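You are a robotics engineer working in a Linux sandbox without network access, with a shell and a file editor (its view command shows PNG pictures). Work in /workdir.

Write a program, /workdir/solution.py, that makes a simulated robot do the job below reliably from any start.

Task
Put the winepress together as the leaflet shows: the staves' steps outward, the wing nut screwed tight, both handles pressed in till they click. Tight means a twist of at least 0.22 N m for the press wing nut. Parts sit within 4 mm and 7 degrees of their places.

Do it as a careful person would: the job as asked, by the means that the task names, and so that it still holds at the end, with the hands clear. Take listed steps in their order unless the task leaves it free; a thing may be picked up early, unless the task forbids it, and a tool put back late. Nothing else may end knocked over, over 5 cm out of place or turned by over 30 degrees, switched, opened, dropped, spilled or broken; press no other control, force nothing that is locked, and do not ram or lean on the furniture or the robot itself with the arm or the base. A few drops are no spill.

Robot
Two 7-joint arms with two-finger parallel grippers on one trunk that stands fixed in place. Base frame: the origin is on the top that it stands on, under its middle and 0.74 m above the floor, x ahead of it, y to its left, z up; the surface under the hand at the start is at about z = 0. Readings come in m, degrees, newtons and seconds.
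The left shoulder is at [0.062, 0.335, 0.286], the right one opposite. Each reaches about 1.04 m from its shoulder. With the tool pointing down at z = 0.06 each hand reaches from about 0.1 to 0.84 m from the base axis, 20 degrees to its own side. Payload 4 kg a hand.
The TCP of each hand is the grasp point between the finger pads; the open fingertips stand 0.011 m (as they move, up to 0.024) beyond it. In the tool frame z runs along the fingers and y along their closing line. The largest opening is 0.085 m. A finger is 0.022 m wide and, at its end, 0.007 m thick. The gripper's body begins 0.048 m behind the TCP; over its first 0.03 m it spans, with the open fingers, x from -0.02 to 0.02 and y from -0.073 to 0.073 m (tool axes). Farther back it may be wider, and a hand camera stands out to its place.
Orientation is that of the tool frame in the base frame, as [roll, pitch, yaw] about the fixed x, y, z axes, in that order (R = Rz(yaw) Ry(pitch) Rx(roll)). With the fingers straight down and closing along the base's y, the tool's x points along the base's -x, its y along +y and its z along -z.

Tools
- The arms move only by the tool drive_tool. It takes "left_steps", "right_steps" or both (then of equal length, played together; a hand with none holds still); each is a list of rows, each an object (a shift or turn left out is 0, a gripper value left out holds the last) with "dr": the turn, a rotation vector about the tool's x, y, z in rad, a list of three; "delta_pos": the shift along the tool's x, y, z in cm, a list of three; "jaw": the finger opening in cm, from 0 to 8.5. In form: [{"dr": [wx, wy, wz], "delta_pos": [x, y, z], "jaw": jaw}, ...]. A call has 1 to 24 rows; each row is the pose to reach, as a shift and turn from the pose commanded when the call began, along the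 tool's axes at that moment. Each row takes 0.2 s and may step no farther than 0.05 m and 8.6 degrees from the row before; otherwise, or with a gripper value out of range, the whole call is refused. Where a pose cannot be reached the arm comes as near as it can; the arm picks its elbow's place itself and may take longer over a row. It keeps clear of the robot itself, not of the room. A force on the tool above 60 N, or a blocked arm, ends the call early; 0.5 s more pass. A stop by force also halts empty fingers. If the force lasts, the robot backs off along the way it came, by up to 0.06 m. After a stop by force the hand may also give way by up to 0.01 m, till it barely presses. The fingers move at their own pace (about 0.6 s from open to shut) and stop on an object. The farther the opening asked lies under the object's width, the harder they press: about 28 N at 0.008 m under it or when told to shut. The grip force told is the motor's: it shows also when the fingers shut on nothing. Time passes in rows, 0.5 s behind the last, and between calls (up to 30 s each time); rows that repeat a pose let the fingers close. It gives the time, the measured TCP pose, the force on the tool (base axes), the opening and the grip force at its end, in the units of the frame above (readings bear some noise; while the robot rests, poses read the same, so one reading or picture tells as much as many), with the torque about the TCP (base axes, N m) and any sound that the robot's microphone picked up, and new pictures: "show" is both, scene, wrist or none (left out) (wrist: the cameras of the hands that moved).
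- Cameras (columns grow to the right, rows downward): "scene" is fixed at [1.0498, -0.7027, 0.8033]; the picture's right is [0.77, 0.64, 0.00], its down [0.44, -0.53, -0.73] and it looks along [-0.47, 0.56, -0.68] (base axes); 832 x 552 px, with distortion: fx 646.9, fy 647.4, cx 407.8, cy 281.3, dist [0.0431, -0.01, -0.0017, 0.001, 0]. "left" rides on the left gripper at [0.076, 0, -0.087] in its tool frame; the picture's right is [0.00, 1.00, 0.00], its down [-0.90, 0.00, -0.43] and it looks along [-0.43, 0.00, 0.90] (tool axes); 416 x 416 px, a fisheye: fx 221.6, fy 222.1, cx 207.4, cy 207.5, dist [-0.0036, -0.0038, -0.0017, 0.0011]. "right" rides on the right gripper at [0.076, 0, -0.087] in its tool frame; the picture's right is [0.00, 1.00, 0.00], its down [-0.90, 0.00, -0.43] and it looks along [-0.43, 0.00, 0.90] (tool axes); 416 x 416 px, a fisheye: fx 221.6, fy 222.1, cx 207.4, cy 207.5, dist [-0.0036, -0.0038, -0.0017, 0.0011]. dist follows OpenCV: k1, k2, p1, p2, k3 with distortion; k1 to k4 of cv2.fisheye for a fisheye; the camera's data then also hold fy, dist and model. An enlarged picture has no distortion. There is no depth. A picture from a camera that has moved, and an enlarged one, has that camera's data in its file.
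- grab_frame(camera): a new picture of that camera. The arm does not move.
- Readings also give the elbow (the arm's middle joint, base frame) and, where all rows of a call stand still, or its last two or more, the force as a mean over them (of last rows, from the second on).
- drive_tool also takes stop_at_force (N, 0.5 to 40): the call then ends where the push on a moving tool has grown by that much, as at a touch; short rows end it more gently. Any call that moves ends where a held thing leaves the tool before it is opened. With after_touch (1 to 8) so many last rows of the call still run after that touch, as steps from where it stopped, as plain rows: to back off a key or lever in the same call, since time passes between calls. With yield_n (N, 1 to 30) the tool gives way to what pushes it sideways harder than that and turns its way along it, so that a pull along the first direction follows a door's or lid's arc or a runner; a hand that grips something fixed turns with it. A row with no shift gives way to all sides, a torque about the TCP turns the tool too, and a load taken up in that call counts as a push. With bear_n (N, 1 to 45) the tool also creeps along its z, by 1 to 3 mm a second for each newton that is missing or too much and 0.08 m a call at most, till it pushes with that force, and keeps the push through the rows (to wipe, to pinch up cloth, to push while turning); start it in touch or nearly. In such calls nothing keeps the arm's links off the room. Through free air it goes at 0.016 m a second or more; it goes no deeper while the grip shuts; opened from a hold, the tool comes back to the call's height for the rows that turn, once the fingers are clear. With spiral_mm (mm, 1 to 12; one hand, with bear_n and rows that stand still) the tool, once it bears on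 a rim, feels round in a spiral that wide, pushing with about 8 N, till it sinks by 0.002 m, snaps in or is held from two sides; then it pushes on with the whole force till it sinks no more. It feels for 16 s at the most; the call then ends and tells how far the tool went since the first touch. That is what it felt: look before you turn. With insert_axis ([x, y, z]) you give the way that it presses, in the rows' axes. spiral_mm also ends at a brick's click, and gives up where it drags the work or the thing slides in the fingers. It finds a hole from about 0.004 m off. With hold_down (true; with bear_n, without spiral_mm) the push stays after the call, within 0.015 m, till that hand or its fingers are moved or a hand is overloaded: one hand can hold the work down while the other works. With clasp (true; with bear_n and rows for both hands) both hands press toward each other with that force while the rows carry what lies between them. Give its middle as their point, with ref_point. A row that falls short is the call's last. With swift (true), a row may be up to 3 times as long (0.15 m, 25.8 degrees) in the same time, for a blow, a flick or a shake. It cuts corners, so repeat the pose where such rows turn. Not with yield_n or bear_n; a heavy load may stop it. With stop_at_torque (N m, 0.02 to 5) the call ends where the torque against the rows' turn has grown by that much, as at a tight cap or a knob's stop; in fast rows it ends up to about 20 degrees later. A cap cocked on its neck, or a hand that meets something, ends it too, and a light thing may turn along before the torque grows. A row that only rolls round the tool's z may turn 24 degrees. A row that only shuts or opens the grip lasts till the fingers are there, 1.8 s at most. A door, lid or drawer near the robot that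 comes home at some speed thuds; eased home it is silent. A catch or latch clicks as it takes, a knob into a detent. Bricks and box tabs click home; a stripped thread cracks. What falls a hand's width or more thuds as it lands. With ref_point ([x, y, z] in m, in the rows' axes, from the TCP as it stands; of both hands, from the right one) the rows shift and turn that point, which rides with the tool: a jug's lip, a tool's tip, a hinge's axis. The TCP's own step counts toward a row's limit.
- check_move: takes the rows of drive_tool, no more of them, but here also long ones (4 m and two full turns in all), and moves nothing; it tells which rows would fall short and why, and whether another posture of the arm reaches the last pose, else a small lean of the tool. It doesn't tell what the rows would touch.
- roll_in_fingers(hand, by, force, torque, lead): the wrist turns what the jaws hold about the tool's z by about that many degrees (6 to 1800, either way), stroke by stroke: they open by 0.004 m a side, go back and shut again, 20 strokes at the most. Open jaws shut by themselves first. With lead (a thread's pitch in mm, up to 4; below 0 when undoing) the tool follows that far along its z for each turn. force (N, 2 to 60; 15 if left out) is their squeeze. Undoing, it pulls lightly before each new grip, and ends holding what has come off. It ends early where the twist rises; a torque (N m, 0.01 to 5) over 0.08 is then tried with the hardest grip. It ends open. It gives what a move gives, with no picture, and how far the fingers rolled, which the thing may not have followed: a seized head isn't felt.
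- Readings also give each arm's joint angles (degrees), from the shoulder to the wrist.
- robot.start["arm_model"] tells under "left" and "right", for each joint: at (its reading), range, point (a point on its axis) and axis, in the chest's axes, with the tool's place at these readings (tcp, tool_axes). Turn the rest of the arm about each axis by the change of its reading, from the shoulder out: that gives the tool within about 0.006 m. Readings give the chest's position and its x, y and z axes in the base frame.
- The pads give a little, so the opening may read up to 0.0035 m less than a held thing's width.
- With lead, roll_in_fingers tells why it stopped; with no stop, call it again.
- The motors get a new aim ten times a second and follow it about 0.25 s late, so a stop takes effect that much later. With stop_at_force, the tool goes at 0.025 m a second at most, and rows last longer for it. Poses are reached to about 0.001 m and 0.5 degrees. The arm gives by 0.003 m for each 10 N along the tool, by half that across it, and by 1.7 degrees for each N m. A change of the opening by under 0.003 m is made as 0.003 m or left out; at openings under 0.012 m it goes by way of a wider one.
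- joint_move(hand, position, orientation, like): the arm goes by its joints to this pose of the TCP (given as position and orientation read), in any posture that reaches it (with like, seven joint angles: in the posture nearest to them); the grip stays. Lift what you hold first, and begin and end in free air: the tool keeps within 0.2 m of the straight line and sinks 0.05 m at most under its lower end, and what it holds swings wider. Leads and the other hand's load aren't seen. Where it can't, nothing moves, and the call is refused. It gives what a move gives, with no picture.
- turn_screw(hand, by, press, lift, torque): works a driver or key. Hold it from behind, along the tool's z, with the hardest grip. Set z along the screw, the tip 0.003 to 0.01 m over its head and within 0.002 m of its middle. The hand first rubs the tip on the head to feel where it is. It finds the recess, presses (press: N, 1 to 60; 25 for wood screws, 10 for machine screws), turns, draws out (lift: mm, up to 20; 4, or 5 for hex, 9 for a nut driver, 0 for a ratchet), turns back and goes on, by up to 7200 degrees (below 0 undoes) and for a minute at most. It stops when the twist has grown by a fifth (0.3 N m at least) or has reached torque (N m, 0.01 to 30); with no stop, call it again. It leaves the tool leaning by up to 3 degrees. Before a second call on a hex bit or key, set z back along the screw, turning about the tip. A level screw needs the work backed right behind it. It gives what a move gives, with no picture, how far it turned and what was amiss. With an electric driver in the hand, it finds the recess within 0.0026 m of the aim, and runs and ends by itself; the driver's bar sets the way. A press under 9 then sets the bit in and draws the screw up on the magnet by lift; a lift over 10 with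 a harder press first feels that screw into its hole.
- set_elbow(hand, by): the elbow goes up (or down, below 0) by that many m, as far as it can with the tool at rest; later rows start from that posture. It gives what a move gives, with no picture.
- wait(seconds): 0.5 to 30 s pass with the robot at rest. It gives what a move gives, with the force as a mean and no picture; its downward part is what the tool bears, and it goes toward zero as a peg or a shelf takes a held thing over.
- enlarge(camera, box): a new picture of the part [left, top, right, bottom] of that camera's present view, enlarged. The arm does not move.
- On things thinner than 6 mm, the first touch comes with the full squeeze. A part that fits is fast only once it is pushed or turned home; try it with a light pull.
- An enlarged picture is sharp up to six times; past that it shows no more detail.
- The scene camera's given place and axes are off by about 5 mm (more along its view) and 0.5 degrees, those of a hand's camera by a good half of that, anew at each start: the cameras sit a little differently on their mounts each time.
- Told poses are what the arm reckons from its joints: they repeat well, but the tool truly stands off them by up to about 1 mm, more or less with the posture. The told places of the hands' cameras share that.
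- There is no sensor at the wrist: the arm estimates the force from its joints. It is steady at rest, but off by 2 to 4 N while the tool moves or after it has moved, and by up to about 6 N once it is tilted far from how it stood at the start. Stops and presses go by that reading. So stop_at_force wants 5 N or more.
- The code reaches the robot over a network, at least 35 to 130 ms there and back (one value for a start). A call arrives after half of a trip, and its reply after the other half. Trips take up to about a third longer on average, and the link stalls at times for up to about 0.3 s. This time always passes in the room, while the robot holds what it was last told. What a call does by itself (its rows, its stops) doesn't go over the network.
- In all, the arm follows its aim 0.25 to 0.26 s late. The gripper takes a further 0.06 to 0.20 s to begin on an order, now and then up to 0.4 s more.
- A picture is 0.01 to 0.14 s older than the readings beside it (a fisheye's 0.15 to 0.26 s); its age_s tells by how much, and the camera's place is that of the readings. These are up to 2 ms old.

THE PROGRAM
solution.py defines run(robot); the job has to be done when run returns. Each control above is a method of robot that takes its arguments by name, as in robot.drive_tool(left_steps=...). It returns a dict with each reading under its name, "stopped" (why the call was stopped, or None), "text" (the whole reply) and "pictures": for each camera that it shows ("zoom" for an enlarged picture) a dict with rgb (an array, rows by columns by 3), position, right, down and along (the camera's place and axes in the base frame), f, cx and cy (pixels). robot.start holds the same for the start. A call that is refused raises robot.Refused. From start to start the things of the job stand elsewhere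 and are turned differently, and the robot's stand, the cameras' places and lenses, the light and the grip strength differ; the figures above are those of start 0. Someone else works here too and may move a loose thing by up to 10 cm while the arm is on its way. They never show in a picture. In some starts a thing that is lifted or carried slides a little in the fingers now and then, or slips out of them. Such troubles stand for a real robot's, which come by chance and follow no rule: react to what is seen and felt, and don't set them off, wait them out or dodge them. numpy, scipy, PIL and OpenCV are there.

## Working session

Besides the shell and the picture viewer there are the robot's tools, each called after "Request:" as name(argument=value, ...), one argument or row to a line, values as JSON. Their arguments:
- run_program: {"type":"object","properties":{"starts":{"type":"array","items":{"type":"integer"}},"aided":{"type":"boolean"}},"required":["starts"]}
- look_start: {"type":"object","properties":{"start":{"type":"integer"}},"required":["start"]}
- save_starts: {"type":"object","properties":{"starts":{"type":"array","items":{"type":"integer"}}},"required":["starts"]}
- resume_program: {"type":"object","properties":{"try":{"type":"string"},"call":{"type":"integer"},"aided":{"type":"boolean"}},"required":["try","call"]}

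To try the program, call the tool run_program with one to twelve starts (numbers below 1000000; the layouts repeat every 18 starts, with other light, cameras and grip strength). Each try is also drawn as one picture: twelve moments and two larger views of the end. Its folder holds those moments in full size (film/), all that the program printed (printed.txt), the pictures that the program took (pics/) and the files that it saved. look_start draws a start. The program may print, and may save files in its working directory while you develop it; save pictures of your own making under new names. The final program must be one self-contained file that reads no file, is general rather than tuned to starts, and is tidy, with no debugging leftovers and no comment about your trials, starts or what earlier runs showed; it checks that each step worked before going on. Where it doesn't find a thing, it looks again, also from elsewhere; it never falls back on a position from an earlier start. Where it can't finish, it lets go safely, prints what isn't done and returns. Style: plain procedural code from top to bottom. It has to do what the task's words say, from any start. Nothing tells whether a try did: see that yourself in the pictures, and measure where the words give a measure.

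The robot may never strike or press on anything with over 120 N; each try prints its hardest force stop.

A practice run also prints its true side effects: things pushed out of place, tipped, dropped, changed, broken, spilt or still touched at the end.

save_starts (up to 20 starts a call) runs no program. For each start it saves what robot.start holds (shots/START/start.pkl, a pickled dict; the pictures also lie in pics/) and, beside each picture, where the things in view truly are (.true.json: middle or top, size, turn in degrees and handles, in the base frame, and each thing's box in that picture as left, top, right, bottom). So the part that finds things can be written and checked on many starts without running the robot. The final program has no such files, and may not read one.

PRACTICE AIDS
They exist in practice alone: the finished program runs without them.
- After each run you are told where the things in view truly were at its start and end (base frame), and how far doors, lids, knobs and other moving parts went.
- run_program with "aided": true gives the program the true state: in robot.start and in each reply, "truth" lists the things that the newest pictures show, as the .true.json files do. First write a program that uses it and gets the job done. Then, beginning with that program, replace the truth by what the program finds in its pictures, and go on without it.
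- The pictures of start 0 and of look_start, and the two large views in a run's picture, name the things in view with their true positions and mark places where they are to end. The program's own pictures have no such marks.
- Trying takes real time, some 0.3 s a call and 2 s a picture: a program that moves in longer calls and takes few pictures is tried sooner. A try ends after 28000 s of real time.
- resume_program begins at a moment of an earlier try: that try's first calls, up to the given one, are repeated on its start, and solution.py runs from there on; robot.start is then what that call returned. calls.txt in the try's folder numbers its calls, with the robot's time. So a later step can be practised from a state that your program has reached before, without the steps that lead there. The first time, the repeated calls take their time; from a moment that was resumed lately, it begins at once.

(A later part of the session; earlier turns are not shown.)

```bash
cd /workdir; cat dev/c_parts.py dev/d_fit.py
```

```text
# ---------------------------------------------------------------- the kit and the hand
# A part's origin is the middle of its underside; a handle's is the tip of its peg.

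SOCKET_RADIUS, SOCKET_FLOOR, SOCKET_TOP, SPINDLE_TOP = 55.45 * MM, 36 * MM, 54.3 * MM, 176.4 * MM
STAVE_TOP, MAT_TOP = 136 * MM, 8 * MM
HOLDERS = [(x, 56 * k) for x in (55, 125) for k in range(-2, 3)]
NAME = dict(stave='stave', wide='wide hoop', narrow='narrow hoop', plate='press plate', block='press block',
            collar='thrust collar', nut='wing nut', handle='handle')
HANDLE_PROFILE = [(4.3, 0), (4.9, 1.5), (4.9, 11.2), (8.9, 11.8), (8.2, 17), (10.5, 31), (11, 44), (7.8, 51.5)]


def stand_model():
    socket = np.vstack([rectangle(46.8, 64.1, -12.1, 12.1, 54.3, 4),
                        path([(50, -15.4, 54.3), (67.6, -15.4, 54.3), (67.6, 15.4, 54.3), (50, 15.4, 54.3)], 4)])
    edges = [circle(89.8, 48.4, 80), circle(86, 48.4, 80), circle(5.1, 176.4, 12)]
    solids = [drum(6.55, 54, 175), drum(49, 36, 54.3, sides=10), drum(88, 25, 36)]
    for k in range(10):
        place = upright((0, 0, 0), k * 36 * DEG)
        edges.append(spun(socket, k * 36 * DEG))
        solids += [box(64.3, 67.6, -15.4, 15.4, 36, 54.3, place), box(46.8, 67.6, 12.3, 15.4, 36, 54.3, place),
                   box(46.8, 67.6, -15.4, -12.3, 36, 54.3, place)]
    return make_model(edges, solids + ring_wall(86, 90.5, 30, 48.4), [((6.55, 57), (6.55, 171))])


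def spout_model():
    return make_model([circle(5.3, 14, 14)], [drum(5.3, -4, 14)], [((5.3, -1), (5.3, 15))])


def stave_model():
    side = [(-8.5, 0), (8.5, 0), (8.5, 39.8), (5.2, 39.8), (5.2, 78), (2.25, 78), (2.25, 92.5),
            (-1.8, 100), (-8.5, 100), (-8.5, 0)]
    edges = [path([(x, y, z) for x, z in side], 2.5) for y in (-12, 12)]
    edges += [line((x, -12, z), (x, 12, z), 2.5) for x, z in side[:-1]]
    edges += [path([(x, -12, z), (-8.5, -12, z), (-8.5, 12, z), (x, 12, z)], 2.5) for x, z in (side[3], side[5])]
    return make_model(edges, [box(-8.5, x, -12, 12, 0, z) for x, z in side[2:8:2] + [side[7]]])


def walls(x0, x1, y0, y1, high):
    return ([box(x0 * s, x1 * s, -y1, y1, 0, high) for s in (1, -1)]
            + [box(-x1, x1, y0 * s, y1 * s, 0, high) for s in (1, -1)])


def holder_model():
    return make_model([rectangle(-14, 14, -17.5, 17.5, 10, 7)], walls(9.6, 14, 13, 17.5, 10))


def cup_model():
    return dict(block_model(11, 9.5, 5.75), solids=walls(5, 11, 5, 11, 9.5))


def hoop_model(inner, outer, tip, half, high):
    lug = np.vstack([path([(outer + 1, -half, z), (tip, -half, z), (tip, half, z), (outer + 1, half, z)], 2)
                     for z in (0, high)])
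    edges = [circle(r, z, 80) for r in (inner, outer) for z in (0, 14)] + [lug, spun(lug, np.pi)]
    lugs = [box(s * (inner + 1), s * tip, -half, half, 0, high) for s in (1, -1)]
    return make_model(edges, ring_wall(inner, outer, 0, 14, 30) + lugs)


def plate_model():
    edges = [circle(44, 12.6, 70), circle(44, 0, 70), circle(15, 45, 30), circle(6.9, 45, 20)]
    return make_model(edges, [drum(44, 0, 12.6), drum(15, 0, 45)], [((15, 14), (15, 45))])


def block_model(half, high, hole):
    edges = [rectangle(-half, half, -half, half, z, 2.5) for z in (0, high)] + [circle(hole, high, 20)]
    edges += [line((i * half, j * half, 0), (i * half, j * half, high), 2.5) for i in (1, -1) for j in (1, -1)]
    return make_model(edges, [box(-half, half, -half, half, 0, high)])


def collar_model():
    return make_model([circle(19, 9, 50), circle(19, 0, 50), circle(8, 9, 24)], [drum(19, 0, 9)])


def nut_model():
    arm = np.vstack([path([(14, -9.65, z), (57.6, -9.65, z), (57.6, 9.65, z), (14, 9.65, z)], 2.5)
                     for z in (0, 15.8)] + [circle(5.1, 15.8, 16, 46)])
    edges = [arm, spun(arm, np.pi), circle(16, 18, 40), circle(6.6, 18, 20), circle(16, 0, 40)]
    return make_model(edges, [box(-57.6, 57.6, -9.65, 9.65, 0, 15.8), drum(16, 0, 18)], [((16, 0), (16, 18))])


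def handle_model():
    edges = [circle(4.3, 0, 10), circle(8.9, 11.5, 20), circle(7.8, 51.5, 18)]
    solids = [drum(4.6, 0, 12), drum(8.2, 11.5, 51), drum(10.2, 30, 45)]
    pieces = list(zip(HANDLE_PROFILE[:-1], HANDLE_PROFILE[1:]))
    return make_model(edges, solids, pieces[1:2] + pieces[3:])


def mat_model(long, wide, fixture, places):
    mat = make_model([rectangle(-long, long, -wide, wide, 8, 8)], [box(-long, long, -wide, wide, -20, 8)])
    for x, y in places:
        mat = joined(mat, fixture, frame((x * MM, y * MM, MAT_TOP)))
    return mat


def leaflet_model():
    sheet = path([(0, -208, 10), (0, 208, 10), (-152, 208, 261), (-152, -208, 261), (0, -208, 10)], 10)
    foot = [line((-15, y, 3), (-185, y, 3), 10) for y in (-208, 208)]
    slope = frame((0, 0, 10 * MM), turn(Y * -np.arctan2(152, 251)))
    return make_model([sheet] + foot, [box(-8, 0, -214, 214, 0, 294, slope), box(-190, 0, -208, 208, -20, 3)])


def tub_model():
    edges = [line((-115, s * 84, 70), (115, s * 84, 70), 8) for s in (1, -1)]
    edges += [line((s * 133, -66, 70), (s * 133, 66, 70), 8) for s in (1, -1)]
    return make_model(edges, [box(-133, 133, -84, 84, 0, 70), box(-110, 110, -70, 70, 0, 100)])


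MODEL = dict(stand=stand_model(), spout=spout_model(), stave=stave_model(), plate=plate_model(),
             wide=hoop_model(63.9, 66.35, 86.7, 6.7, 13.4), narrow=hoop_model(60.8, 63.6, 83.3, 6.9, 14),
             block=block_model(21.75, 25, 7.45), collar=collar_model(), nut=nut_model(), handle=handle_model(),
             rack=mat_model(163, 139, holder_model(), HOLDERS),
             mat=mat_model(163, 148.5, cup_model(), [(-56, -105), (-121, -105)]),
             leaflet=leaflet_model(), tub=tub_model())


def fingertip(opening):
    """How far the fingertips stand beyond the TCP."""
    return 12 * MM + 0.93 * (np.sqrt((57.15 * MM) ** 2 - (opening / 2 - 4.9 * MM) ** 2) - 43.05 * MM)


def hand_boxes(opening):
    """The gripper as boxes in the tool frame, from the pads to the camera."""
    u, t = opening / 2 / MM, fingertip(opening) / MM
    boxes = [box(-x, x, s * y0, s * y1, z0, z1) for x, y0, y1, z0, z1 in
             ((11, u, u + 6.5, t - 37.5, t), (8, u + 6.5, u + 13, t - 42, t - 6)) for s in (1, -1)]
    pins = np.array([(0, 12.7, -72), (0, u + 7.5, t - 43), (0, u + 26, t - 49), (0, 62 + 0.12 * u, -63 - 0.57 * u)])
    for side in (pins, pins * (1, -1, 1)):
        for a, b, x in zip(side[:-1], side[1:], (18, 15, 14)):
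            boxes.append(box(-x, x, -7, 7, -4, distance(a, b) + 4, frame(a * MM, swing(Z, b - a))))
    return boxes + [box(-19, 19, -43, 43, -100, -47), box(-36, 36, -36, 36, -200, -100),
                    box(-42, 42, -42, 42, -340, -200), box(-56, -36, -17, 17, -118, -80),
                    box(35, 84, -45, 45, -162, -140), box(62, 99, -15, 15, -116, -80)]


def skin(boxes, step):
    """Points on the surfaces of boxes."""
    points = []
    for solid in boxes:
        axes = [np.linspace(-half, half, 2 + int(2 * half / step)) for half in solid['reach'][:3]]
        grid = np.stack(np.meshgrid(*axes, indexing='ij'), -1)
        outer = np.ones(grid.shape[:3], bool)
        outer[1:-1, 1:-1, 1:-1] = False
        points.append(solid['middle'] + grid[outer] @ solid['normals'][:3])
    return np.vstack(points)


@functools.lru_cache(64)
def hand_points(opening):
    """Points on the gripper's surface, with a margin round the wrist and the camera."""
    boxes = hand_boxes(opening)
    rear = [dict(solid, reach=solid['reach'] + 4 * MM) for solid in boxes[11:]]
    return np.vstack([skin(boxes[:4], 7 * MM), skin(boxes[4:11], 10 * MM), skin(rear, 15 * MM)])


# ---------------------------------------------------------------- pictures and edge fitting

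MOUNT = {}
FINE = (3 * MM, 2 * MM, 1.2 * MM)


def make_view(picture, camera, solids=()):
    """A picture with its camera's data; solids are the robot's parts that may be in the way."""
    u, _, vt = np.linalg.svd(np.column_stack([picture['right'], picture['down'], picture['along']]))
    image = cv2.GaussianBlur(np.asarray(picture['rgb'], np.float32), (0, 0), 0.7)
    return dict(camera=camera, told=frame(picture['position'], u @ vt), nudge=np.zeros(6), image=image,
                f=np.array([picture['f'], picture.get('fy', picture['f'])]),
                c=np.array([picture['cx'], picture['cy']]), lens=picture.get('model'),
                dist=picture.get('dist'), solids=list(solids))


def small_move(twist):
    return frame(twist[:3], turn(twist[3:]))


def camera_pose(view):
    return view['told'] @ small_move(MOUNT[view['camera']]['offset'] + view['nudge'])


def pixels(view, points):
    """Pixel places of points given in the camera's frame."""
    x, y, z = points[..., 0], points[..., 1], np.maximum(points[..., 2], 1e-4)
    k = view['dist']
    if view['lens'] == 'fisheye':
        r = np.maximum(np.hypot(x, y), 1e-9)
        a = np.arctan2(r, points[..., 2])
        s = a * a
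        gain = a * (1 + s * (k[0] + s * (k[1] + s * (k[2] + s * k[3])))) / r
        x, y = x * gain, y * gain
    else:
        x, y = x / z, y / z
        if view['lens']:
            s = np.minimum(x * x + y * y, 1.2)
            gain = 1 + s * (k[0] + s * (k[1] + s * k[4]))
            x, y = (x * gain + 2 * k[2] * x * y + k[3] * (s + 2 * x * x),
                    y * gain + k[2] * (s + 2 * y * y) + 2 * k[3] * x * y)
    return np.stack([x, y], -1) * view['f'] + view['c']


def project(view, points):
    return pixels(view, carry(inverse(camera_pose(view)), points))


def in_picture(view, uv, margin=3):
    height, width = view['image'].shape[:2]
    inside = ((uv >= margin) & (uv <= np.array([width, height]) - 1 - margin)).all(-1)
    if view['lens'] == 'fisheye':
        inside &= np.linalg.norm(uv - view['c'], axis=-1) < 1.02 * view['f'][0]
    return inside


def sample(image, uv):
    return cv2.remap(image, uv.astype(np.float32), None, cv2.INTER_LINEAR, borderMode=cv2.BORDER_REPLICATE)


def seen_edges(view, body, others):
    """The body's edge samples that this view can show, in the body's own frame."""
    eye = camera_pose(view)[:3, 3]
    own_eye = carry(inverse(body['pose']), eye)
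    edges = outline(body['model'], own_eye)
    sight = unit(edges[:, :3] - own_eye)
    points = carry(body['pose'], edges[:, :3])
    keep = in_picture(view, project(view, points)) & (np.abs((sight * edges[:, 3:]).sum(1)) < 0.95)
    edges, points = edges[keep], points[keep]
    keep = ~hidden(edges[:, :3], own_eye, body['model']['solids'])
    keep &= ~hidden(points, eye, view['solids'], 0.0)
    for other in others:
        if other is not body:
            back = inverse(other['pose'])
            keep &= ~hidden(carry(back, points), carry(back, eye), other['model']['solids'])
    return edges[keep]


def match_edges(view, pose, edges, reach):
    """Looks across each edge sample, up to reach, for the picture's edge.

    Gives each sample's place, the direction it was searched in (camera axes), how far off the
    edge was found, and how clear it is (0 to 1).
    """
    relative = inverse(camera_pose(view)) @ pose
    points = carry(relative, edges[:, :3])
    uv = pixels(view, points)
    slopes = np.stack([pixels(view, points + 1e-5 * axis) - uv for axis in (X, Y, Z)], -1) / 1e-5
    tangent = unit(np.einsum('nij,nj->ni', slopes, edges[:, 3:] @ relative[:3, :3].T))
    normal = tangent[:, ::-1] * (1, -1)
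    across = np.einsum('ni,nij->nj', normal, slopes)
    scale = np.linalg.norm(across, axis=1)
    span = np.maximum(reach * scale, 2.0)
    steps = int(np.clip(np.ceil(np.median(span)), 4, 24))
    pitch = span / steps
    offsets = np.arange(-steps - 3, steps + 4)[None] * pitch[:, None]
    places = uv[:, None] + offsets[..., None] * normal[:, None]
    spread = np.clip(0.5 * MM * scale, 0.7, 2.0)[:, None, None] * tangent[:, None]
    strips = [sample(view['image'], places + k * spread) for k in (-2, -1, 0, 1, 2)]
    profile = np.mean(strips, 0)
    light = profile[:, 2:-2].mean(-1) + 40
    wide = (profile[:, 4:] - profile[:, :-4] + profile[:, 3:-1] - profile[:, 1:-3]) / 6
    strength = np.linalg.norm(wide, axis=-1) / np.minimum(pitch, 1)[:, None] / light
    lengthwise = np.linalg.norm(strips[3] - strips[1], axis=-1)[:, 2:-2] / light
    lengthwise /= 2 * np.linalg.norm(spread, axis=-1)
    before, here, after = strength[:, :-2], strength[:, 1:-1], strength[:, 2:]
    clear = np.maximum(here - 0.7 * lengthwise[:, 1:-1] - 0.004, 0) * ((here >= before) & (here > after))
    clear = clear / (clear + 0.02)
    merit = clear * (here / here.max(1, keepdims=True).clip(1e-9)) ** 0.3
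    merit *= np.exp(-0.8 * (np.arange(-steps, steps + 1) / steps) ** 2)
    row, best = np.arange(len(uv)), merit.argmax(1)
    a, b, c = before[row, best], here[row, best], after[row, best]
    fraction = np.clip(0.5 * (a - c) / np.minimum(a - 2 * b + c, -1e-9), -0.5, 0.5)
    miss = (best - steps + fraction) * pitch / scale
    return points, across / scale[:, None], miss, clear[row, best], scale


def make_body(model, pose, freedom=None):
    """A model at a pose; freedom is its spread (shift and turn, base axes), None if it is fixed."""
    return dict(model=model, pose=np.array(pose, float), freedom=freedom)


def fit(views, bodies, reaches, others=(), cameras=(), nudged=False):
    """Moves the free bodies, and the mounts of the named cameras, till edges and pictures agree.

    With nudged, each view may also move by as much as an arm misjudges its own pose. Each body
    gets its support: the share of its visible edges that the pictures show.
    """
    free = [b for b in bodies if b['freedom'] is not None]
    starts = [b['pose'].copy() for b in free]
    size = 6 * (len(free) + len(cameras) + len(views) * nudged)
    column = {id(b): 6 * k for k, b in enumerate(free)}
    column.update({c: 6 * (len(free) + k) for k, c in enumerate(cameras)})
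    if nudged:
        column.update({id(v): 6 * (len(free) + len(cameras) + k) for k, v in enumerate(views)})
    everything = list(bodies) + [o for o in others if not any(o is b for b in bodies)]
    normal = np.eye(size)
    for reach in reaches:
        pairs = [(v, b, seen_edges(v, b, everything)) for v in views for b in bodies]
        pairs = [pair for pair in pairs if len(pair[2]) >= 4]
        for _ in range(2):
            prior, offset = np.zeros((size, size)), np.zeros(size)
            for body, start in zip(free, starts):
                at = slice(column[id(body)], column[id(body)] + 6)
                spread = np.asarray(body['freedom'], float)
                prior[at, at] = np.diag(spread ** -2.0) if spread.ndim == 1 else np.linalg.inv(spread)
                offset[at] = np.r_[body['pose'][:3, 3] - start[:3, 3], turn_vector(body['pose'] @ inverse(start))]
            for camera in cameras:
                at = slice(column[camera], column[camera] + 6)
                prior[at, at] = np.diag(MOUNT[camera]['spread'] ** -2.0)
                offset[at] = MOUNT[camera]['offset']
            for view in views if nudged else ():
                at = slice(column[id(view)], column[id(view)] + 6)
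                prior[at, at] = np.diag(np.repeat([0.3 * MM, 0.05 * DEG], 3) ** -2.0)
                offset[at] = view['nudge']
            rows, misses, weights, widths = [np.zeros((0, size))], [[]], [[]], [[]]
            for view, body, edges in pairs:
                points, across, miss, clear, scale = match_edges(view, body['pose'], edges, reach)
                block = np.zeros((len(miss), size))
                if id(body) in column:
                    eye = camera_pose(view)
                    way = across @ eye[:3, :3].T
                    lever = carry(eye, points) - body['pose'][:3, 3]
                    block[:, column[id(body)]:][:, :6] = np.hstack([way, np.cross(lever, way)])
                for key in (view['camera'], id(view)):
                    if key in column:
                        block[:, column[key]:][:, :6] = -np.hstack([across, np.cross(points, across)])
                noise = np.hypot(np.hypot(0.2 * MM, 0.4 / scale), 0.1 * reach)
                rows.append(block)
                misses.append(miss)
                weights.append(clear / noise ** 2 * min(1, 60 / len(miss)))
                widths.append(np.hypot(noise, 0.25 * reach))
            rows, misses, weights, widths = map(np.concatenate, (rows, misses, weights, widths))
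            step = np.zeros(size)
            for loose in (3, 2, 1, 1) if size else ():
                trust = weights / (1 + ((misses - rows @ step) / (widths * loose)) ** 2) ** 1.5
                normal = prior + rows.T @ (rows * trust[:, None])
                step = np.linalg.solve(normal, rows.T @ (trust * misses) - prior @ offset)
            for body in free:
                move = step[column[id(body)]:][:6]
                body['pose'] = frame(body['pose'][:3, 3] + move[:3], turn(move[3:]) @ body['pose'][:3, :3])
            for camera in cameras:
                MOUNT[camera]['offset'] = MOUNT[camera]['offset'] + step[column[camera]:][:6]
            for view in views if nudged else ():
                view['nudge'] = view['nudge'] + step[column[id(view)]:][:6]
    spread = np.sqrt(np.abs(np.diag(np.linalg.inv(normal)))) if size else None
    for body in bodies:
        body['support'], body['shown'] = support(views, body, everything)
        if id(body) in column:
            body['doubt'] = spread[column[id(body)]:][:6]


def support(views, body, others=()):
    """The share of a body's visible edges that lie on edges of the pictures, and their number."""
    votes = []
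    for view in views:
        edges = seen_edges(view, body, others)
        if len(edges) >= 4:
            _, _, miss, clear, scale = match_edges(view, body['pose'], edges, 1.2 * MM)
            votes.extend(np.minimum(2 * clear, 1) * (np.abs(miss) < np.maximum(0.8 * MM, 1 / scale)))
    return (float(np.mean(votes)) if votes else 0.0), len(votes)


def reset_mounts():
    for camera, shift, angle in (('left', 3, 0.35), ('right', 3, 0.35), ('scene', 8, 0.6)):
        MOUNT[camera] = dict(offset=np.zeros(6), spread=np.repeat([shift * MM, angle * DEG], 3))
```

```bash
cd /workdir; cat dev/e_arm.py dev/a_geom.py
```

```text
# ---------------------------------------------------------------- arms

HANDS = ('left', 'right')
CAMERAS = HANDS + ('scene',)
UPPER_ARM, FOREARM = 0.4208, 0.3143
DOWN = np.diag([1.0, -1.0, -1.0])
LINK = {}
READ = {}
ARM = {}
LENS = {}
TINT = {}
UNTOUCHED = {}
LOST = {}
WORLD = []
FITTED = []
MISTAKEN = []
BOTCHED = []
EMPTIED = set()
HEARD = set()


class Trouble(Exception):
    """A step did not work out."""


class Lost(Exception):
    """The job cannot be finished."""


def other(hand):
    return HANDS[1 - HANDS.index(hand)]


def hand_for(point):
    return 'left' if point[1] > 0 else 'right'


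def tool(hand):
    angles = READ[hand + '_orientation']
    return frame(READ[hand + '_position'], Rotation.from_euler('xyz', angles, degrees=True).as_matrix())


def opening(hand):
    return READ[hand + '_opening']


def force(hand):
    return np.array(READ[hand + '_force'], float)


def act(control, **arguments):
    """Calls one of the robot's controls and keeps the readings and the held parts' poses up to date."""
    reply = getattr(LINK['robot'], control)(**arguments)
    READ.update(reply)
    for line_of_text in reply['text'].splitlines():
        if line_of_text.startswith('heard'):
            HEARD.update(re.findall('[a-z]+', line_of_text))
    for hand in HANDS:
        if ARM[hand]['held']:
            ARM[hand]['held']['pose'] = tool(hand) @ ARM[hand]['grip']
    return reply


def connect(robot):
    for store in (LINK, READ, TINT, UNTOUCHED, LOST, WORLD, FITTED, MISTAKEN, BOTCHED, EMPTIED, HEARD):
        store.clear()
    LINK['robot'] = robot
    READ.update(robot.start)
    reset_mounts()
    for camera, picture in robot.start['pictures'].items():
        LENS[camera] = make_view(picture, camera)
    for hand in HANDS:
        shoulder = np.array(robot.start['arm_model'][hand]['point'][1]) + READ['chest position']
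        ARM[hand] = dict(aim=tool(hand), held=None, grip=None, shoulder=shoulder,
                         eye=inverse(tool(hand)) @ LENS[hand]['told'])


def pointing(position, yaw, lean=(0, 0, 0)):
    """A tool pose: fingers down, the camera on the side given by yaw, then leaned by a turn vector."""
    return frame(position, turn(lean) @ turn(Z * yaw) @ DOWN)


def wrist_of(pose):
    return pose[:3, 3] - 0.3095 * pose[:3, 2]


def bearing(hand, pose):
    return heading(wrist_of(pose) - ARM[hand]['shoulder'])


def yaw_and_lean(hand, pose):
    """The inverse of pointing, with the yaw that lies within the last joint's range."""
    lean = swing(-Z, pose[:3, 2])
    ahead = bearing(hand, pose)
    return ahead + wrap(heading(lean.T @ pose[:3, 0]) - ahead), turn_vector(lean)


def posture(hand, pose):
    """The joint angles (degrees) that reach a pose with the elbow up, and the arm's stretch."""
    span = wrist_of(pose) - ARM[hand]['shoulder']
    stretch, upper, fore = np.linalg.norm(span), UPPER_ARM, FOREARM
    elbow = np.arccos(np.clip((stretch ** 2 - upper ** 2 - fore ** 2) / (2 * upper * fore), -1, 1))
    shoulder = angle_between(span, Z) - np.arctan2(fore * np.sin(elbow), upper + fore * np.cos(elbow))
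    local = (turn(Z * heading(span)) @ turn(Y * (shoulder + elbow))).T @ pose[:3, :3]
    twist, bend = heading(local[:, 2]), angle_between(local[:, 2], Z)
    roll = wrap(heading((turn(Z * twist) @ turn(Y * bend)).T @ local[:, 0]) - np.pi)
    side = np.sign(ARM[hand]['shoulder'][1])
    return np.array([-side * heading(span), shoulder, 0, elbow, side * twist, bend, side * roll]) / DEG, stretch


def strain(hand, pose):
    """How awkward a pose is for the arm: 0 is easy, 1 or more is out of reach."""
    angles, stretch = posture(hand, pose)
    return max(0, (stretch - 0.66) / 0.058, (0.31 - stretch) / 0.06, (angles[5] - 100) / 14, (28 - angles[5]) / 20,
               (abs(angles[4]) - 50) / 50, (abs(angles[6]) - 110) / 50)


def eased(hand, pose):
    """The pose, with the tool leaned away from the shoulder or toward it as far as the arm needs to reach it."""
    axis = DEG * level(bearing(hand, pose) - np.pi / 2)
    for _ in range(40):
        stretch = distance(wrist_of(pose), ARM[hand]['shoulder'])
        if 0.255 < stretch < 0.72:
            break
        pose = frame(pose[:3, 3], turn(axis * np.sign(stretch - 0.5)) @ pose[:3, :3])
    return pose


def between(hand, start, goal, step=0.04, swivel=7.3 * DEG):
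    """Poses along the straight way from start to goal, the goal included."""
    (yaw0, lean0), (yaw1, lean1) = yaw_and_lean(hand, start), yaw_and_lean(hand, goal)
    angle = abs(yaw1 - yaw0) + distance(lean0, lean1)
    count = int(max(1, np.ceil(distance(start[:3, 3], goal[:3, 3]) / step), np.ceil(angle / swivel)))
    return [pointing(start[:3, 3] + s * (goal[:3, 3] - start[:3, 3]), yaw0 + s * (yaw1 - yaw0),
                     lean0 + s * (lean1 - lean0)) for s in np.arange(1, count + 1) / count]


def rows_to(hand, poses):
    steps = [inverse(ARM[hand]['aim']) @ pose for pose in poses]
    return [dict(delta_pos=(100 * s[:3, 3]).tolist(), dr=turn_vector(s).tolist()) for s in steps]


def drive(hand, poses, jaw=None, **options):
    """Drives through the poses, in as many calls as it takes; gives the last reply."""
    arm = ARM[hand]
    while True:
        batch, poses = poses[:24], poses[24:]
        rows = rows_to(hand, batch)
        if jaw is not None:
            rows[0]['jaw'] = float(np.clip(100 * jaw, 0, 8.5))
        reply = act('drive_tool', **{hand + '_steps': rows}, **options)
        arm['aim'] = tool(hand) if reply['stopped'] or 'bear_n' in options else batch[-1]
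        if arm['held'] and (opening(hand) < arm['width'] - 5 * MM or 'left the tool' in str(reply['stopped'])):
            lost, arm['held'] = arm['held'], None
            forget(lost)
            LOST[lost['kind']] = middle_of(lost)
            set_jaw(hand, arm['width'] + 6 * MM)
            raise Trouble(f'the {NAME[lost["kind"]]} slipped out of the fingers')
        if reply['stopped'] or not poses:
            return reply


def settle(hand):
    """In free air the tool stands where it was told to, so its reading mends the reckoned aim."""
    miss = inverse(ARM[hand]['aim']) @ tool(hand)
    far = np.linalg.norm(miss[:3, 3]) > 1.5 * MM or np.linalg.norm(turn_vector(miss)) > 0.8 * DEG
    share = 1.0 if far else 0.3
    ARM[hand]['aim'] = ARM[hand]['aim'] @ frame(share * miss[:3, 3], turn(share * turn_vector(miss)))


def go(hand, *goals, jaw=None, step=0.04):
    """Moves through free air along straight lines."""
    poses, start = [], ARM[hand]['aim']
    if jaw is None and all(np.allclose(goal, start, atol=0.2 * MM) for goal in goals):
        return
    for goal in goals:
        poses += between(hand, start, goal, step)
        start = goal
    reply = drive(hand, poses + poses[-1:], jaw)
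    settle(hand)
    if reply['stopped']:
        raise Trouble(f'the {hand} arm was stopped: {reply["stopped"]}')


def set_jaw(hand, jaw):
    drive(hand, [ARM[hand]['aim']], jaw)


def swing_to(hand, pose):
    """Goes to a pose high over the table by the joints, into the elbow-up posture."""
    angles = Rotation.from_matrix(pose[:3, :3]).as_euler('xyz', degrees=True)
    act('joint_move', hand=hand, position=pose[:3, 3].tolist(), orientation=angles.tolist(),
        like=posture(hand, pose)[0].tolist())
    ARM[hand]['aim'] = tool(hand)


def home(hand):
    return pointing((0.46, np.sign(ARM[hand]['shoulder'][1]) * 0.32, 0.41), 0)


def aside(hand):
    """Where a hand waits while the other one works on its side of the table."""
    side = np.sign(ARM[hand]['shoulder'][1])
    return pointing((0.33, side * 0.6, 0.41), side * 45 * DEG)


def rise():
    """Takes both hands from wherever they start up and over to their homes."""
    for hand in HANDS:
        drive(hand, [shifted(tool(hand), Z * share * (0.42 - tool(hand)[2, 3])) for share in np.arange(1, 6) / 5])
    for hand in HANDS:
        swing_to(hand, home(hand))


# ---------------------------------------------------------------- looking

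def eye_of(camera, pose=None):
    """A camera's told pose, now or with its hand at the given pose."""
    if camera == 'scene':
        return LENS[camera]['told']
    return (tool(camera) if pose is None else pose) @ ARM[camera]['eye']


def aiming(hand, target, yaw, tilt, away):
    """The tool pose from which the hand's camera has the target in the middle of its picture."""
    pose = pointing((0, 0, 0), yaw, tilt * level(yaw + np.pi / 2))
    return shifted(pose, target - carry(eye_of(hand, pose), Z * away))


def robot_solids(camera):
    solids = []
    for hand in HANDS:
        boxes = hand_boxes(opening(hand))
        solids += placed(boxes[:11] if hand == camera else boxes, tool(hand))
        joints = [ARM[hand]['shoulder'], np.array(READ[hand + '_elbow']), wrist_of(tool(hand))]
        for a, b in zip(joints[:-1], joints[1:]):
            solids.append(drum(50, -40, distance(a, b) / MM + 40, frame(a, swing(Z, b - a)), 8))
    return solids


def look(camera, points=None, margin=10 * MM):
    """A new view: the camera's whole picture, or the part around the points, enlarged."""
    if points is None:
        picture = act('grab_frame', camera=camera)['pictures'][camera]
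        return make_view(picture, camera, robot_solids(camera))
    lens = dict(LENS[camera], told=eye_of(camera))
    around = np.vstack([np.atleast_2d(points) + s * margin * axis for axis in lens['told'][:3, :2].T for s in (1, -1)])
    uv, size = project(lens, around), np.array(lens['image'].shape[1::-1])
    low, high = np.clip(uv.min(0), 0, size), np.clip(uv.max(0), 0, size)
    half = np.minimum(max((high - low).max() / 2, 30), size / 2)
    middle = np.clip((low + high) / 2, half, size - half)
    corners = [int(value) for value in np.r_[middle - half, middle + half]]
    picture = act('enlarge', camera=camera, box=corners)['pictures']['zoom']
    return make_view(picture, camera, robot_solids(camera))


def extent(body):
    """Points that span a body, in the base frame."""
    return carry(body['pose'], body['model']['edges'][::3, :3])
"""Assembles the winepress kit: staves, hoops, plate, blocks, collar, wing nut and handles.

Lengths are in metres, angles in radians unless a name says degrees, poses are 4 x 4 matrices.
Parts are found by matching edge models of them to the camera pictures.
"""
import functools
import re

import cv2
import numpy as np
from scipy.spatial.transform import Rotation

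X, Y, Z = np.eye(3)
MM = 0.001
DEG = np.pi / 180


# ---------------------------------------------------------------- poses

def frame(position=(0, 0, 0), rotation=None):
    pose = np.eye(4)
    pose[:3, 3] = position
    if rotation is not None:
        pose[:3, :3] = rotation
    return pose


def turn(vector):
    return Rotation.from_rotvec(np.asarray(vector, float)).as_matrix()


def turn_vector(rotation):
    return Rotation.from_matrix(rotation[:3, :3]).as_rotvec()


def upright(position, yaw=0.0):
    return frame(position, turn(Z * yaw))


def inverse(pose):
    return frame(-pose[:3, :3].T @ pose[:3, 3], pose[:3, :3].T)


def carry(pose, points):
    return np.asarray(points, float) @ pose[:3, :3].T + pose[:3, 3]


def shifted(pose, shift):
    return frame(pose[:3, 3] + shift, pose[:3, :3])


def unit(vector):
    vector = np.asarray(vector, float)
    return vector / np.maximum(np.linalg.norm(vector, axis=-1, keepdims=True), 1e-12)


def wrap(angle, period=2 * np.pi):
    return (angle + period / 2) % period - period / 2


def heading(vector):
    return float(np.arctan2(vector[1], vector[0]))


def level(angle):
    return np.array([np.cos(angle), np.sin(angle), 0.0])


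def yaw_of(pose):
    return heading(pose[:3, 0])


def angle_between(a, b):
    return float(np.arccos(np.clip(unit(a) @ unit(b), -1, 1)))


def tilt_of(pose):
    return angle_between(pose[:3, 2], Z)


def swing(a, b):
    """The shortest turn that takes direction a to direction b."""
    axis = np.cross(a, b)
    if np.linalg.norm(axis) < 1e-9:
        axis = np.cross(a, X if abs(unit(a)[0]) < 0.9 else Y)
    return turn(unit(axis) * angle_between(a, b))


def distance(a, b):
    return float(np.linalg.norm(np.asarray(a) - np.asarray(b)))
```

```bash
cd /workdir; cat dev/y_log.py dev/z_drop.py dev/lib.py dev/mk
```

```text
import sys, traceback, copy
T0=time.time()
def _tag(): return f"[{READ.get('clock',0):.0f}s #{CALLS[0]} {time.time()-T0:.0f}r]"
CALLS=[0]; LASTFIT={}
def _wrap(name,after=None,before=None):
    f=globals()[name]
    def g(*a,**k):
        s=before(*a,**k) if before else None
        try: r=f(*a,**k)
        except Trouble as t:
            if after and name in('sight','study','watch','seen_seated','see_nut'): _shots(name+'_bad')
            raise
        if after: after(r,s,*a,**k)
        return r
    globals()[name]=g
def _act(r,s,control,**k):
    CALLS[0]+=1
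    if control in('enlarge','grab_frame'): return
    x=' '.join(l for l in r['text'].splitlines() if not l.startswith(('left','right','chest','clock','truth')))
    if x.strip():
        h='left' if 'left_steps' in k or k.get('hand')=='left' else 'right'
        x=x.replace('the commanded pose is now the measured one','').replace('by the amount asked','')
        print('     ',_tag(),sys._getframe(3).f_code.co_name,h[0],tool(h)[:3,3]*1000,'F',force(h),'Tz',twist(h),'o',opening(h),x[:200])
_wrap('act',_act)
def _fit(r,s,views,bodies,reaches,others=(),**k): LASTFIT.update(views=views,bodies=bodies,others=others)
_wrap('fit',_fit)
def _shots(tag,bodies=None):
    if LASTFIT: show(f"{len(FITTED)}_{tag}",LASTFIT['views'],bodies or LASTFIT['bodies'],[o for o in LASTFIT['others'] if not bodies or not any(o is b for b in bodies)])
def _sup(): return ' '.join(f"{b['kind']}={b['support']:.2f}/{b['shown']}" for b in LASTFIT['bodies'])
def _d(a,b): return f"{(b[:3,3]-a[:3,3])*1000} {turn_vector(b@inverse(a))/DEG}"
def _b(hand,body,*a): return body['pose'].copy(),the_stand()['pose'].copy()
def _sight(r,s,hand,body): print('  sight',_tag(),r,_d(s[0],body['pose']),'z',round(body['pose'][2,3]*1000,1),'tilt',round(tilt_of(body['pose'])/DEG),f"{merit(LASTFIT['views'],body):.2f}"); _shots('sight',[body])
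_wrap('sight',_sight,_b)
def _study(r,s,body): print('  study',_tag(),middle_of(body)*1000,'up',body['pose'][2,:3],'low',round(points_of(body)[:,2].min()*1000,1),f"{merit(LASTFIT['views'],body):.2f}"); _shots('study',[body])
_wrap('study',_study)
def _watch(r,s,hand,cams,target=None):
    b=ARM[hand]['held']; R=tool(hand)[:3,:3].T
    print('  watch',_tag(),R@(b['pose'][:3,3]-s[0][:3,3])*1000,R@turn_vector(b['pose']@inverse(s[0]))/DEG,'st',(the_stand()['pose']-s[1])[:2,3]*1000,round(wrap(yaw_of(the_stand()['pose'])-yaw_of(s[1]))/DEG,1),_sup()); _shots('watch')
_wrap('watch',_watch,lambda hand,*a:_b(hand,ARM[hand]['held']))
def _seat(r,s,body,*a): print('  seat',_tag(),r,P(inverse(the_stand()['pose']@body['seat'])@body['pose']),'st',(the_stand()['pose']-s[1])[:2,3]*1000,_sup()); _shots('seat')
_wrap('seen_seated',_seat,lambda body,*a:_b(0,body))
def _nut(r,s,views,nut): print('  nut',_tag(),(nut['pose'][:3,3]-the_stand()['pose'][:3,3])*1000,'slip',round(wrap(yaw_of(nut['pose'])-yaw_of(s[0]),np.pi)/DEG,1),'stand',the_stand()['pose'][:2,3]*1000,round(yaw_of(the_stand()['pose'])/DEG,1),_sup())
_wrap('see_nut',_nut,_b)
_wrap('tighten',lambda r,s,hand,a:print('  tighten',r,twist(hand)))
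def _take(plan,picky):
    h=plan['hand']; e=plan['goal']@inverse(plan['grip'])
    print('  take',_tag(),h,plan['start'][:3,3]*1000,f"cost {plan['cost']:.1f} crowd {plan['crowding']:.1f} lean {lean_of(plan['start'])/DEG:.0f},{lean_of(e)/DEG:.0f} w {plan['width']*1000:.0f} jaw {plan['jaw']*1000:.0f}",'RELAY'*('layovers' in plan))
_wrap('take',lambda r,s,p,k:r or print('  PUT BACK'),_take)
_wrap('push_in',lambda r,s,hand,end,sl:print('  push',_tag(),r,(tool(hand)-end)[:3,3]*1000,'F',force(hand),'o',opening(hand),'q',np.round(READ[hand+'_joint angles']).astype(int)))
_wrap('press_handle',lambda r,s,b:print('  pressed',_tag(),HEARD))
def _world(r,s,*a):
    if len(FITTED)+len(EMPTIED)>0: print('world',_tag(),' '.join(f"{b['kind']}({middle_of(b)[0]*1000:.0f},{middle_of(b)[1]*1000:.0f},{middle_of(b)[2]*1000:.0f};{yaw_of(b['pose'])/DEG:.0f},{tilt_of(b['pose'])/DEG:.0f}|{b.get('merit',0):.2f})" for b in known(ORDER[len(FITTED)]) if 'merit' in b),missing()); return
    print('world',_tag(),' '.join(f"{b['kind']}({b['pose'][0,3]*1000:.0f},{b['pose'][1,3]*1000:.0f},{b['pose'][2,3]*1000:.0f};{yaw_of(b['pose'])/DEG:.0f},{tilt_of(b['pose'])/DEG:.0f}|{b.get('merit',b.get('support',0)):.2f})" for b in WORLD if b['kind']!='stave' or 'merit' in b),missing())
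for n in('survey','search_tiles'): _wrap(n,_world)
def _look(v,s,camera,*a):
    if sys._getframe(2).f_code.co_name=='calibrate': return
    f=sys._getframe(2); f=f.f_back if f.f_code.co_name=='<listcomp>' else f
    if f.f_code.co_name=='calibrate': return
    W=[{k:x for k,x in b.items() if k not in('views','model')} for b in WORLD]
    A={h:dict(ARM[h],held=None if not ARM[h]['held'] else [b is ARM[h]['held'] for b in WORLD].index(True)) for h in HANDS}
    R={k:x for k,x in READ.items() if k not in('pictures','truth')}; R['TINT']=TINT; R['LOST']=LOST
    pickle.dump((dict(v,image=cv2.imencode('.jpg',np.clip(v['image']+.5,0,255).astype('u1'),[1,98,cv2.IMWRITE_JPEG_SAMPLING_FACTOR,cv2.IMWRITE_JPEG_SAMPLING_FACTOR_444])[1]),W,A,R,MOUNT,FITTED),open(f'v{CALLS[0]:04d}_{len(FITTED)}_{f.f_code.co_name}_{camera}.pkl','wb'))
_wrap('look',_look)
def _go(r,s,hand,*g,**k):
    if ARM[hand]['held'] and g and sys._getframe(2).f_code.co_name=='cross': LEGS.append(f"{distance(s[:2,3],tool(hand)[:2,3])*1000:.0f}@{points_of(ARM[hand]['held'])[:,2].min()*1000:.0f}")
LEGS=[]
_wrap('go',_go,lambda hand,*g,**k:tool(hand))
_wrap('cross',lambda r,s,*a:LEGS and print('  legs',*[l for l in LEGS if int(l.split('@')[0])>3]),lambda *a:LEGS.clear())
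def _state():
    strip=lambda b:{k:v for k,v in b.items() if k!='views'}
    W=[strip(b) for b in WORLD]; A={h:dict(ARM[h],held=None if not ARM[h]['held'] else W[[b is ARM[h]['held'] for b in WORLD].index(True)]) for h in HANDS}
    pickle.dump((MOUNT,A,W,{c:dict(v,image=np.zeros(v['image'].shape[:2],'u1')) for c,v in LENS.items()},FITTED,(MISTAKEN,EMPTIED,TINT,UNTOUCHED),CALLS[0]),open(f'state{len(FITTED)}.pkl','wb'))
def _build(n): print(f'== {len(FITTED)} {ORDER[n-1]}',_tag()); _state()
_wrap('build',None,_build)
_run=run
def run(robot):
    try:
        if RESUME:
            m,a,w,l,f,mi,c=pickle.load(open(RESUME,'rb')); LINK['robot']=robot; READ.update(robot.start)
            MOUNT.update(m); ARM.update(a); WORLD[:]=w; LENS.update(l); FITTED[:]=f; MISTAKEN[:]=mi[0]; EMPTIED.update(mi[1]); TINT.update(mi[2]); UNTOUCHED.update(mi[3]); CALLS[0]=c
            g=globals(); real=g['build']; skip=[len(f)]
            def b2(kind):
                if skip[0]: skip[0]-=1
                else: real(kind)
            for n in('connect','calibrate','survey','swing_to','rise'): g[n]=lambda *a:None
            g['build']=b2
        _run(robot)
        print('END',_tag(),len(FITTED),'stand',P(the_stand()['pose']))
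        for k,p in FITTED: print('   ',k,f'r {np.hypot(*p[:2,3])*1000:.1f} z {p[2,3]*1000:.1f} tilt {tilt_of(p)/DEG:.1f} yaw {yaw_of(p)/DEG:.1f}',end=';')
        v=[look(c,extent(the_stand()),.01) for c in CAMERAS]
        cv2.imwrite('final.jpg',np.hstack([cv2.resize(np.clip(x['image'],0,255).astype('u1')[...,::-1],(416,416)) for x in v]))
    except Exception: print(traceback.format_exc())
RESUME=None


RNG=np.random.RandomState(); LEFT=[None]; SNAP=[]
EARLY=RNG.rand()<.6
OVER={}; WAY=set()
if EARLY:
    OVER[int(RNG.randint(1,10))]=RNG.uniform(0,.03)
    if RNG.rand()<.7: OVER[int(RNG.choice([10,11]))]=RNG.uniform(0,.04)
    if RNG.rand()<.8: OVER[12]=RNG.uniform(0,.03)
    if RNG.rand()<.5: OVER[int(RNG.choice([13,14]))]=RNG.uniform(0,.04)
else:
    WAY={int(k) for k in RNG.permutation(10)[:2]}
    OVER[int(RNG.choice([15,16,16,14]))]=RNG.uniform(0,.02)
TURN={int(RNG.choice([17,18]))}; LEAF={17,18}-TURN
def _in(name):
    f=sys._getframe(1)
    while f:
        if f.f_code.co_name==name: return True
        f=f.f_back
def _drop(hand,poses,i):
    arm=ARM[hand]; k=len(FITTED); part=(poses+poses[-1:]*2)[:i+3]; rows=rows_to(hand,part); rows[i]['jaw']=min(8.5,100*arm['width']+.6)
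    lost=arm['held']; act('drive_tool',**{hand+'_steps':rows}); arm['aim']=tool(hand); arm['held']=None
    forget(lost); LOST[lost['kind']]=middle_of(lost); print('DROP',k,lost['kind'],_tag(),middle_of(lost)*1000,'low',round(points_of(lost)[:,2].min()*1000),'r',round(distance(middle_of(lost)[:2],the_stand()['pose'][:2,3])*1000))
    SNAP.append(k)
    raise Trouble('dropped on purpose')
_go0=go
def go(hand,*goals,jaw=None,step=0.04):
    arm=ARM[hand]; k=len(FITTED)
    if arm['held'] and goals and (k in WAY and _in('cross') or k in OVER and _in('insert')):
        poses,start=[],arm['aim']
        for g in goals: poses+=between(hand,start,g,min(step,.02)); start=g
        prev=arm['aim']
        if LEFT[0] is None: LEFT[0]=RNG.uniform(0.015,0.2)
        for i,p in enumerate(poses[:21]):
            LEFT[0]-=distance(p[:3,3],prev[:3,3]); prev=p
            if k in WAY and LEFT[0]<0: WAY.discard(k); _drop(hand,poses,i)
            r=distance((p@arm['grip'])[:2,3],the_stand()['pose'][:2,3])
            if k in OVER and r<OVER[k]+(.058 if k<10 else .003): del OVER[k]; _drop(hand,poses,i)
    return _go0(hand,*goals,jaw=jaw,step=step)
_fp0=find_press
def find_press():
    v=_fp0()
    if SNAP:
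        m=LOST[ORDER[len(FITTED)]]*(1,1,0); w=tile_views(m+.05*Z)
        cv2.imwrite(f'drop{SNAP.pop():02d}.jpg',np.hstack([cv2.resize(np.clip(x['image'],0,255).astype('u1')[...,::-1],(416,416)) for x in w]))
    return v
_pi0=push_in
def push_in(hand,end,slack):
    r=_pi0(hand,end,slack); k=len(FITTED)
    if r and k in TURN:
        TURN.clear(); c=the_stand()['pose'][:3,3]; p=ARM[hand]['held']['pose'][:3,3]; a=RNG.uniform(8,20)*DEG; A=ARM[hand]['aim']
        drive(hand,[shifted(A,turn(Z*s)@(p-c)-(p-c)) for s in list(np.linspace(0,a,10))+[a,a-4*DEG,a-4*DEG]]); print('TURNED',k,round(a/DEG),_tag(),force(hand))
    return r
_ins0=insert
def insert(hand):
    k=len(FITTED); arm=ARM[hand]
    if k in LEAF and known('leaflet'):
        LEAF.clear(); L=known('leaflet')[0]['pose']; side=1 if hand=='left' else -1; body=arm['held']
        for _ in range(200):
            spot=carry(L,(RNG.uniform(-.13,-.02),side*RNG.uniform(.225,.25),0)); goal=shifted(upright((0,0,0),RNG.uniform(0,6.28))@resting('handle',84,0),spot+.005*Z)
            end=goal@inverse(arm['grip'])
            if awkward(hand,end)<9 and crowding(hand,end,arm['width'],obstacles(hand))[0]<.5 and way_round(hand,shifted(end,.02*Z),hand_points(.04),obstacles(hand)) is not None:
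                travel(hand,shifted(end,.02*Z)); go(hand,end); arm['held']=None; set_jaw(hand,arm['width']+.006); go(hand,shifted(end,.02*Z))
                forget(body); LOST['handle']=middle_of(body); print('LEAF',k,carry(inverse(L),spot)*1000,_tag()); SNAP.append(k)
                raise Trouble('laid by the leaflet')
    return _ins0(hand)
def _limit(name):
    f=globals()[name]
    def g(*a):
        if time.time()-T0>LIMIT: raise Lost('test time is up')
        return f(*a)
    globals()[name]=g
LIMIT=6300
for n in('add_part','search_tiles','plan_take'): _limit(n)
_build0=build
def build(count):
    LEFT[0]=None
    _build0(count)
import time,sys,pickle,json,os; sys.path.insert(0,'/workdir/dev')
from mont import mont
exec(''.join(open('/workdir/dev/'+f+'.py').read() for f in ['a_geom','b_shapes','c_parts','d_fit','e_arm','f_find','g_plan','h_task','x_dev'] if os.path.exists('/workdir/dev/'+f+'.py')))
import builtins; print=builtins.print
def survey_data(k):
    o,_,a,r=pickle.load(open(f'/workdir/runs/020_start{k}/survey.pkl','rb'))
    for v in o.values(): v['image']=v['image'].astype('f')
    ARM.update(a); READ.update(r); reset_mounts(); return o
def ray(v,u,w):
    T=camera_pose(v); d=np.r_[(np.array([u,w])-v['c'])/v['f'],1.]
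    for _ in range(30): d[:2]+=(np.array([u,w])-pixels(v,d))/v['f']*(1 if v['lens']!='fisheye' else 1+d[:2]@d[:2]*.5)
    return T[:3,3],unit(T[:3,:3]@d)
def tri(*rays):
    A=sum(np.eye(3)-np.outer(d,d) for c,d in rays); b=sum((np.eye(3)-np.outer(d,d))@c for c,d in rays); p=np.linalg.solve(A,b); return p*1000,[round(np.linalg.norm(np.cross(p-c,d))*1000,1) for c,d in rays]
def onz(r,z): return (r[0]+r[1]*(z-r[0][2])/r[1][2])*1000
KS=(0,1,2,3,4,5,6,7,8,9,10,11,13,14,16,17)
def tiles_data(k):
    import glob
    cal,whole,tiles,m,sp,a,l,r=pickle.load(open(glob.glob(f'/workdir/runs/02[12]_start{k}/survey.pkl')[0],'rb'))
    for v in cal+list(whole.values())+sum(tiles.values(),[]): v['image']=v['image'].astype('f')
    ARM.update(a); READ.update(r); LENS.update(l); MOUNT.update(m); WORLD.clear(); return cal,whole,tiles,sp
def truth(k): return json.load(open(f'/workdir/shots/{k}/pics/000_scene.true.json'))['things']
def u8(v): return np.ascontiguousarray(np.clip(v['image'],0,255).astype('u1')[...,::-1])
def yaws(lo,hi,step): return [upright((0,0,0),a*DEG) for a in np.arange(lo,hi,step)]
def ready(k):
    cal,whole,tiles,sp=tiles_data(k); m,sp,nu=pickle.load(open('/workdir/dev/cals.pkl','rb'))[k]; MOUNT.update(m)
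    for v,n in zip(cal,nu): v['nudge']=n
    st=add('stand',sp); return cal,whole,tiles,st
def loadv(f):
    v,W,A,R,M,F=pickle.load(open(f,'rb')); v['image']=cv2.imdecode(v['image'],1).astype('f')
    WORLD[:]=[dict(b,model=MODEL[b['kind']]) for b in W]; FITTED[:]=F; MOUNT.update(M); READ.update(R); TINT.clear(); TINT.update(R.get('TINT',{})); LINK.clear(); LOST.clear(); LOST.update(R.get('LOST') or ({k:R['last'] for k in KIT} if R.get('last') is not None else {}))
    for k,p in F: the_stand()['model']=joined(the_stand()['model'],MODEL[k],p)
    for h in HANDS: ARM[h]=dict(A[h],held=None if A[h]['held'] is None else WORLD[A[h]['held']])
    return v
def justv(f):
    v=pickle.load(open(f,'rb'))[0]; v['image']=cv2.imdecode(v['image'],1).astype('f'); return v
#!/bin/bash
cd /workdir
if [ "$1" = final ]; then python3 dev/build.py a_geom b_shapes c_parts d_fit e_arm f_find g_plan h_task
else python3 dev/build.py a_geom b_shapes c_parts d_fit e_arm f_find g_plan h_task x_dev y_log $EXTRA
[ -n "$1" ] && echo "RESUME='/workdir/runs/$1.pkl'" >> solution.py; fi
python3 -m pyflakes solution.py 2>/dev/null | head; true
```

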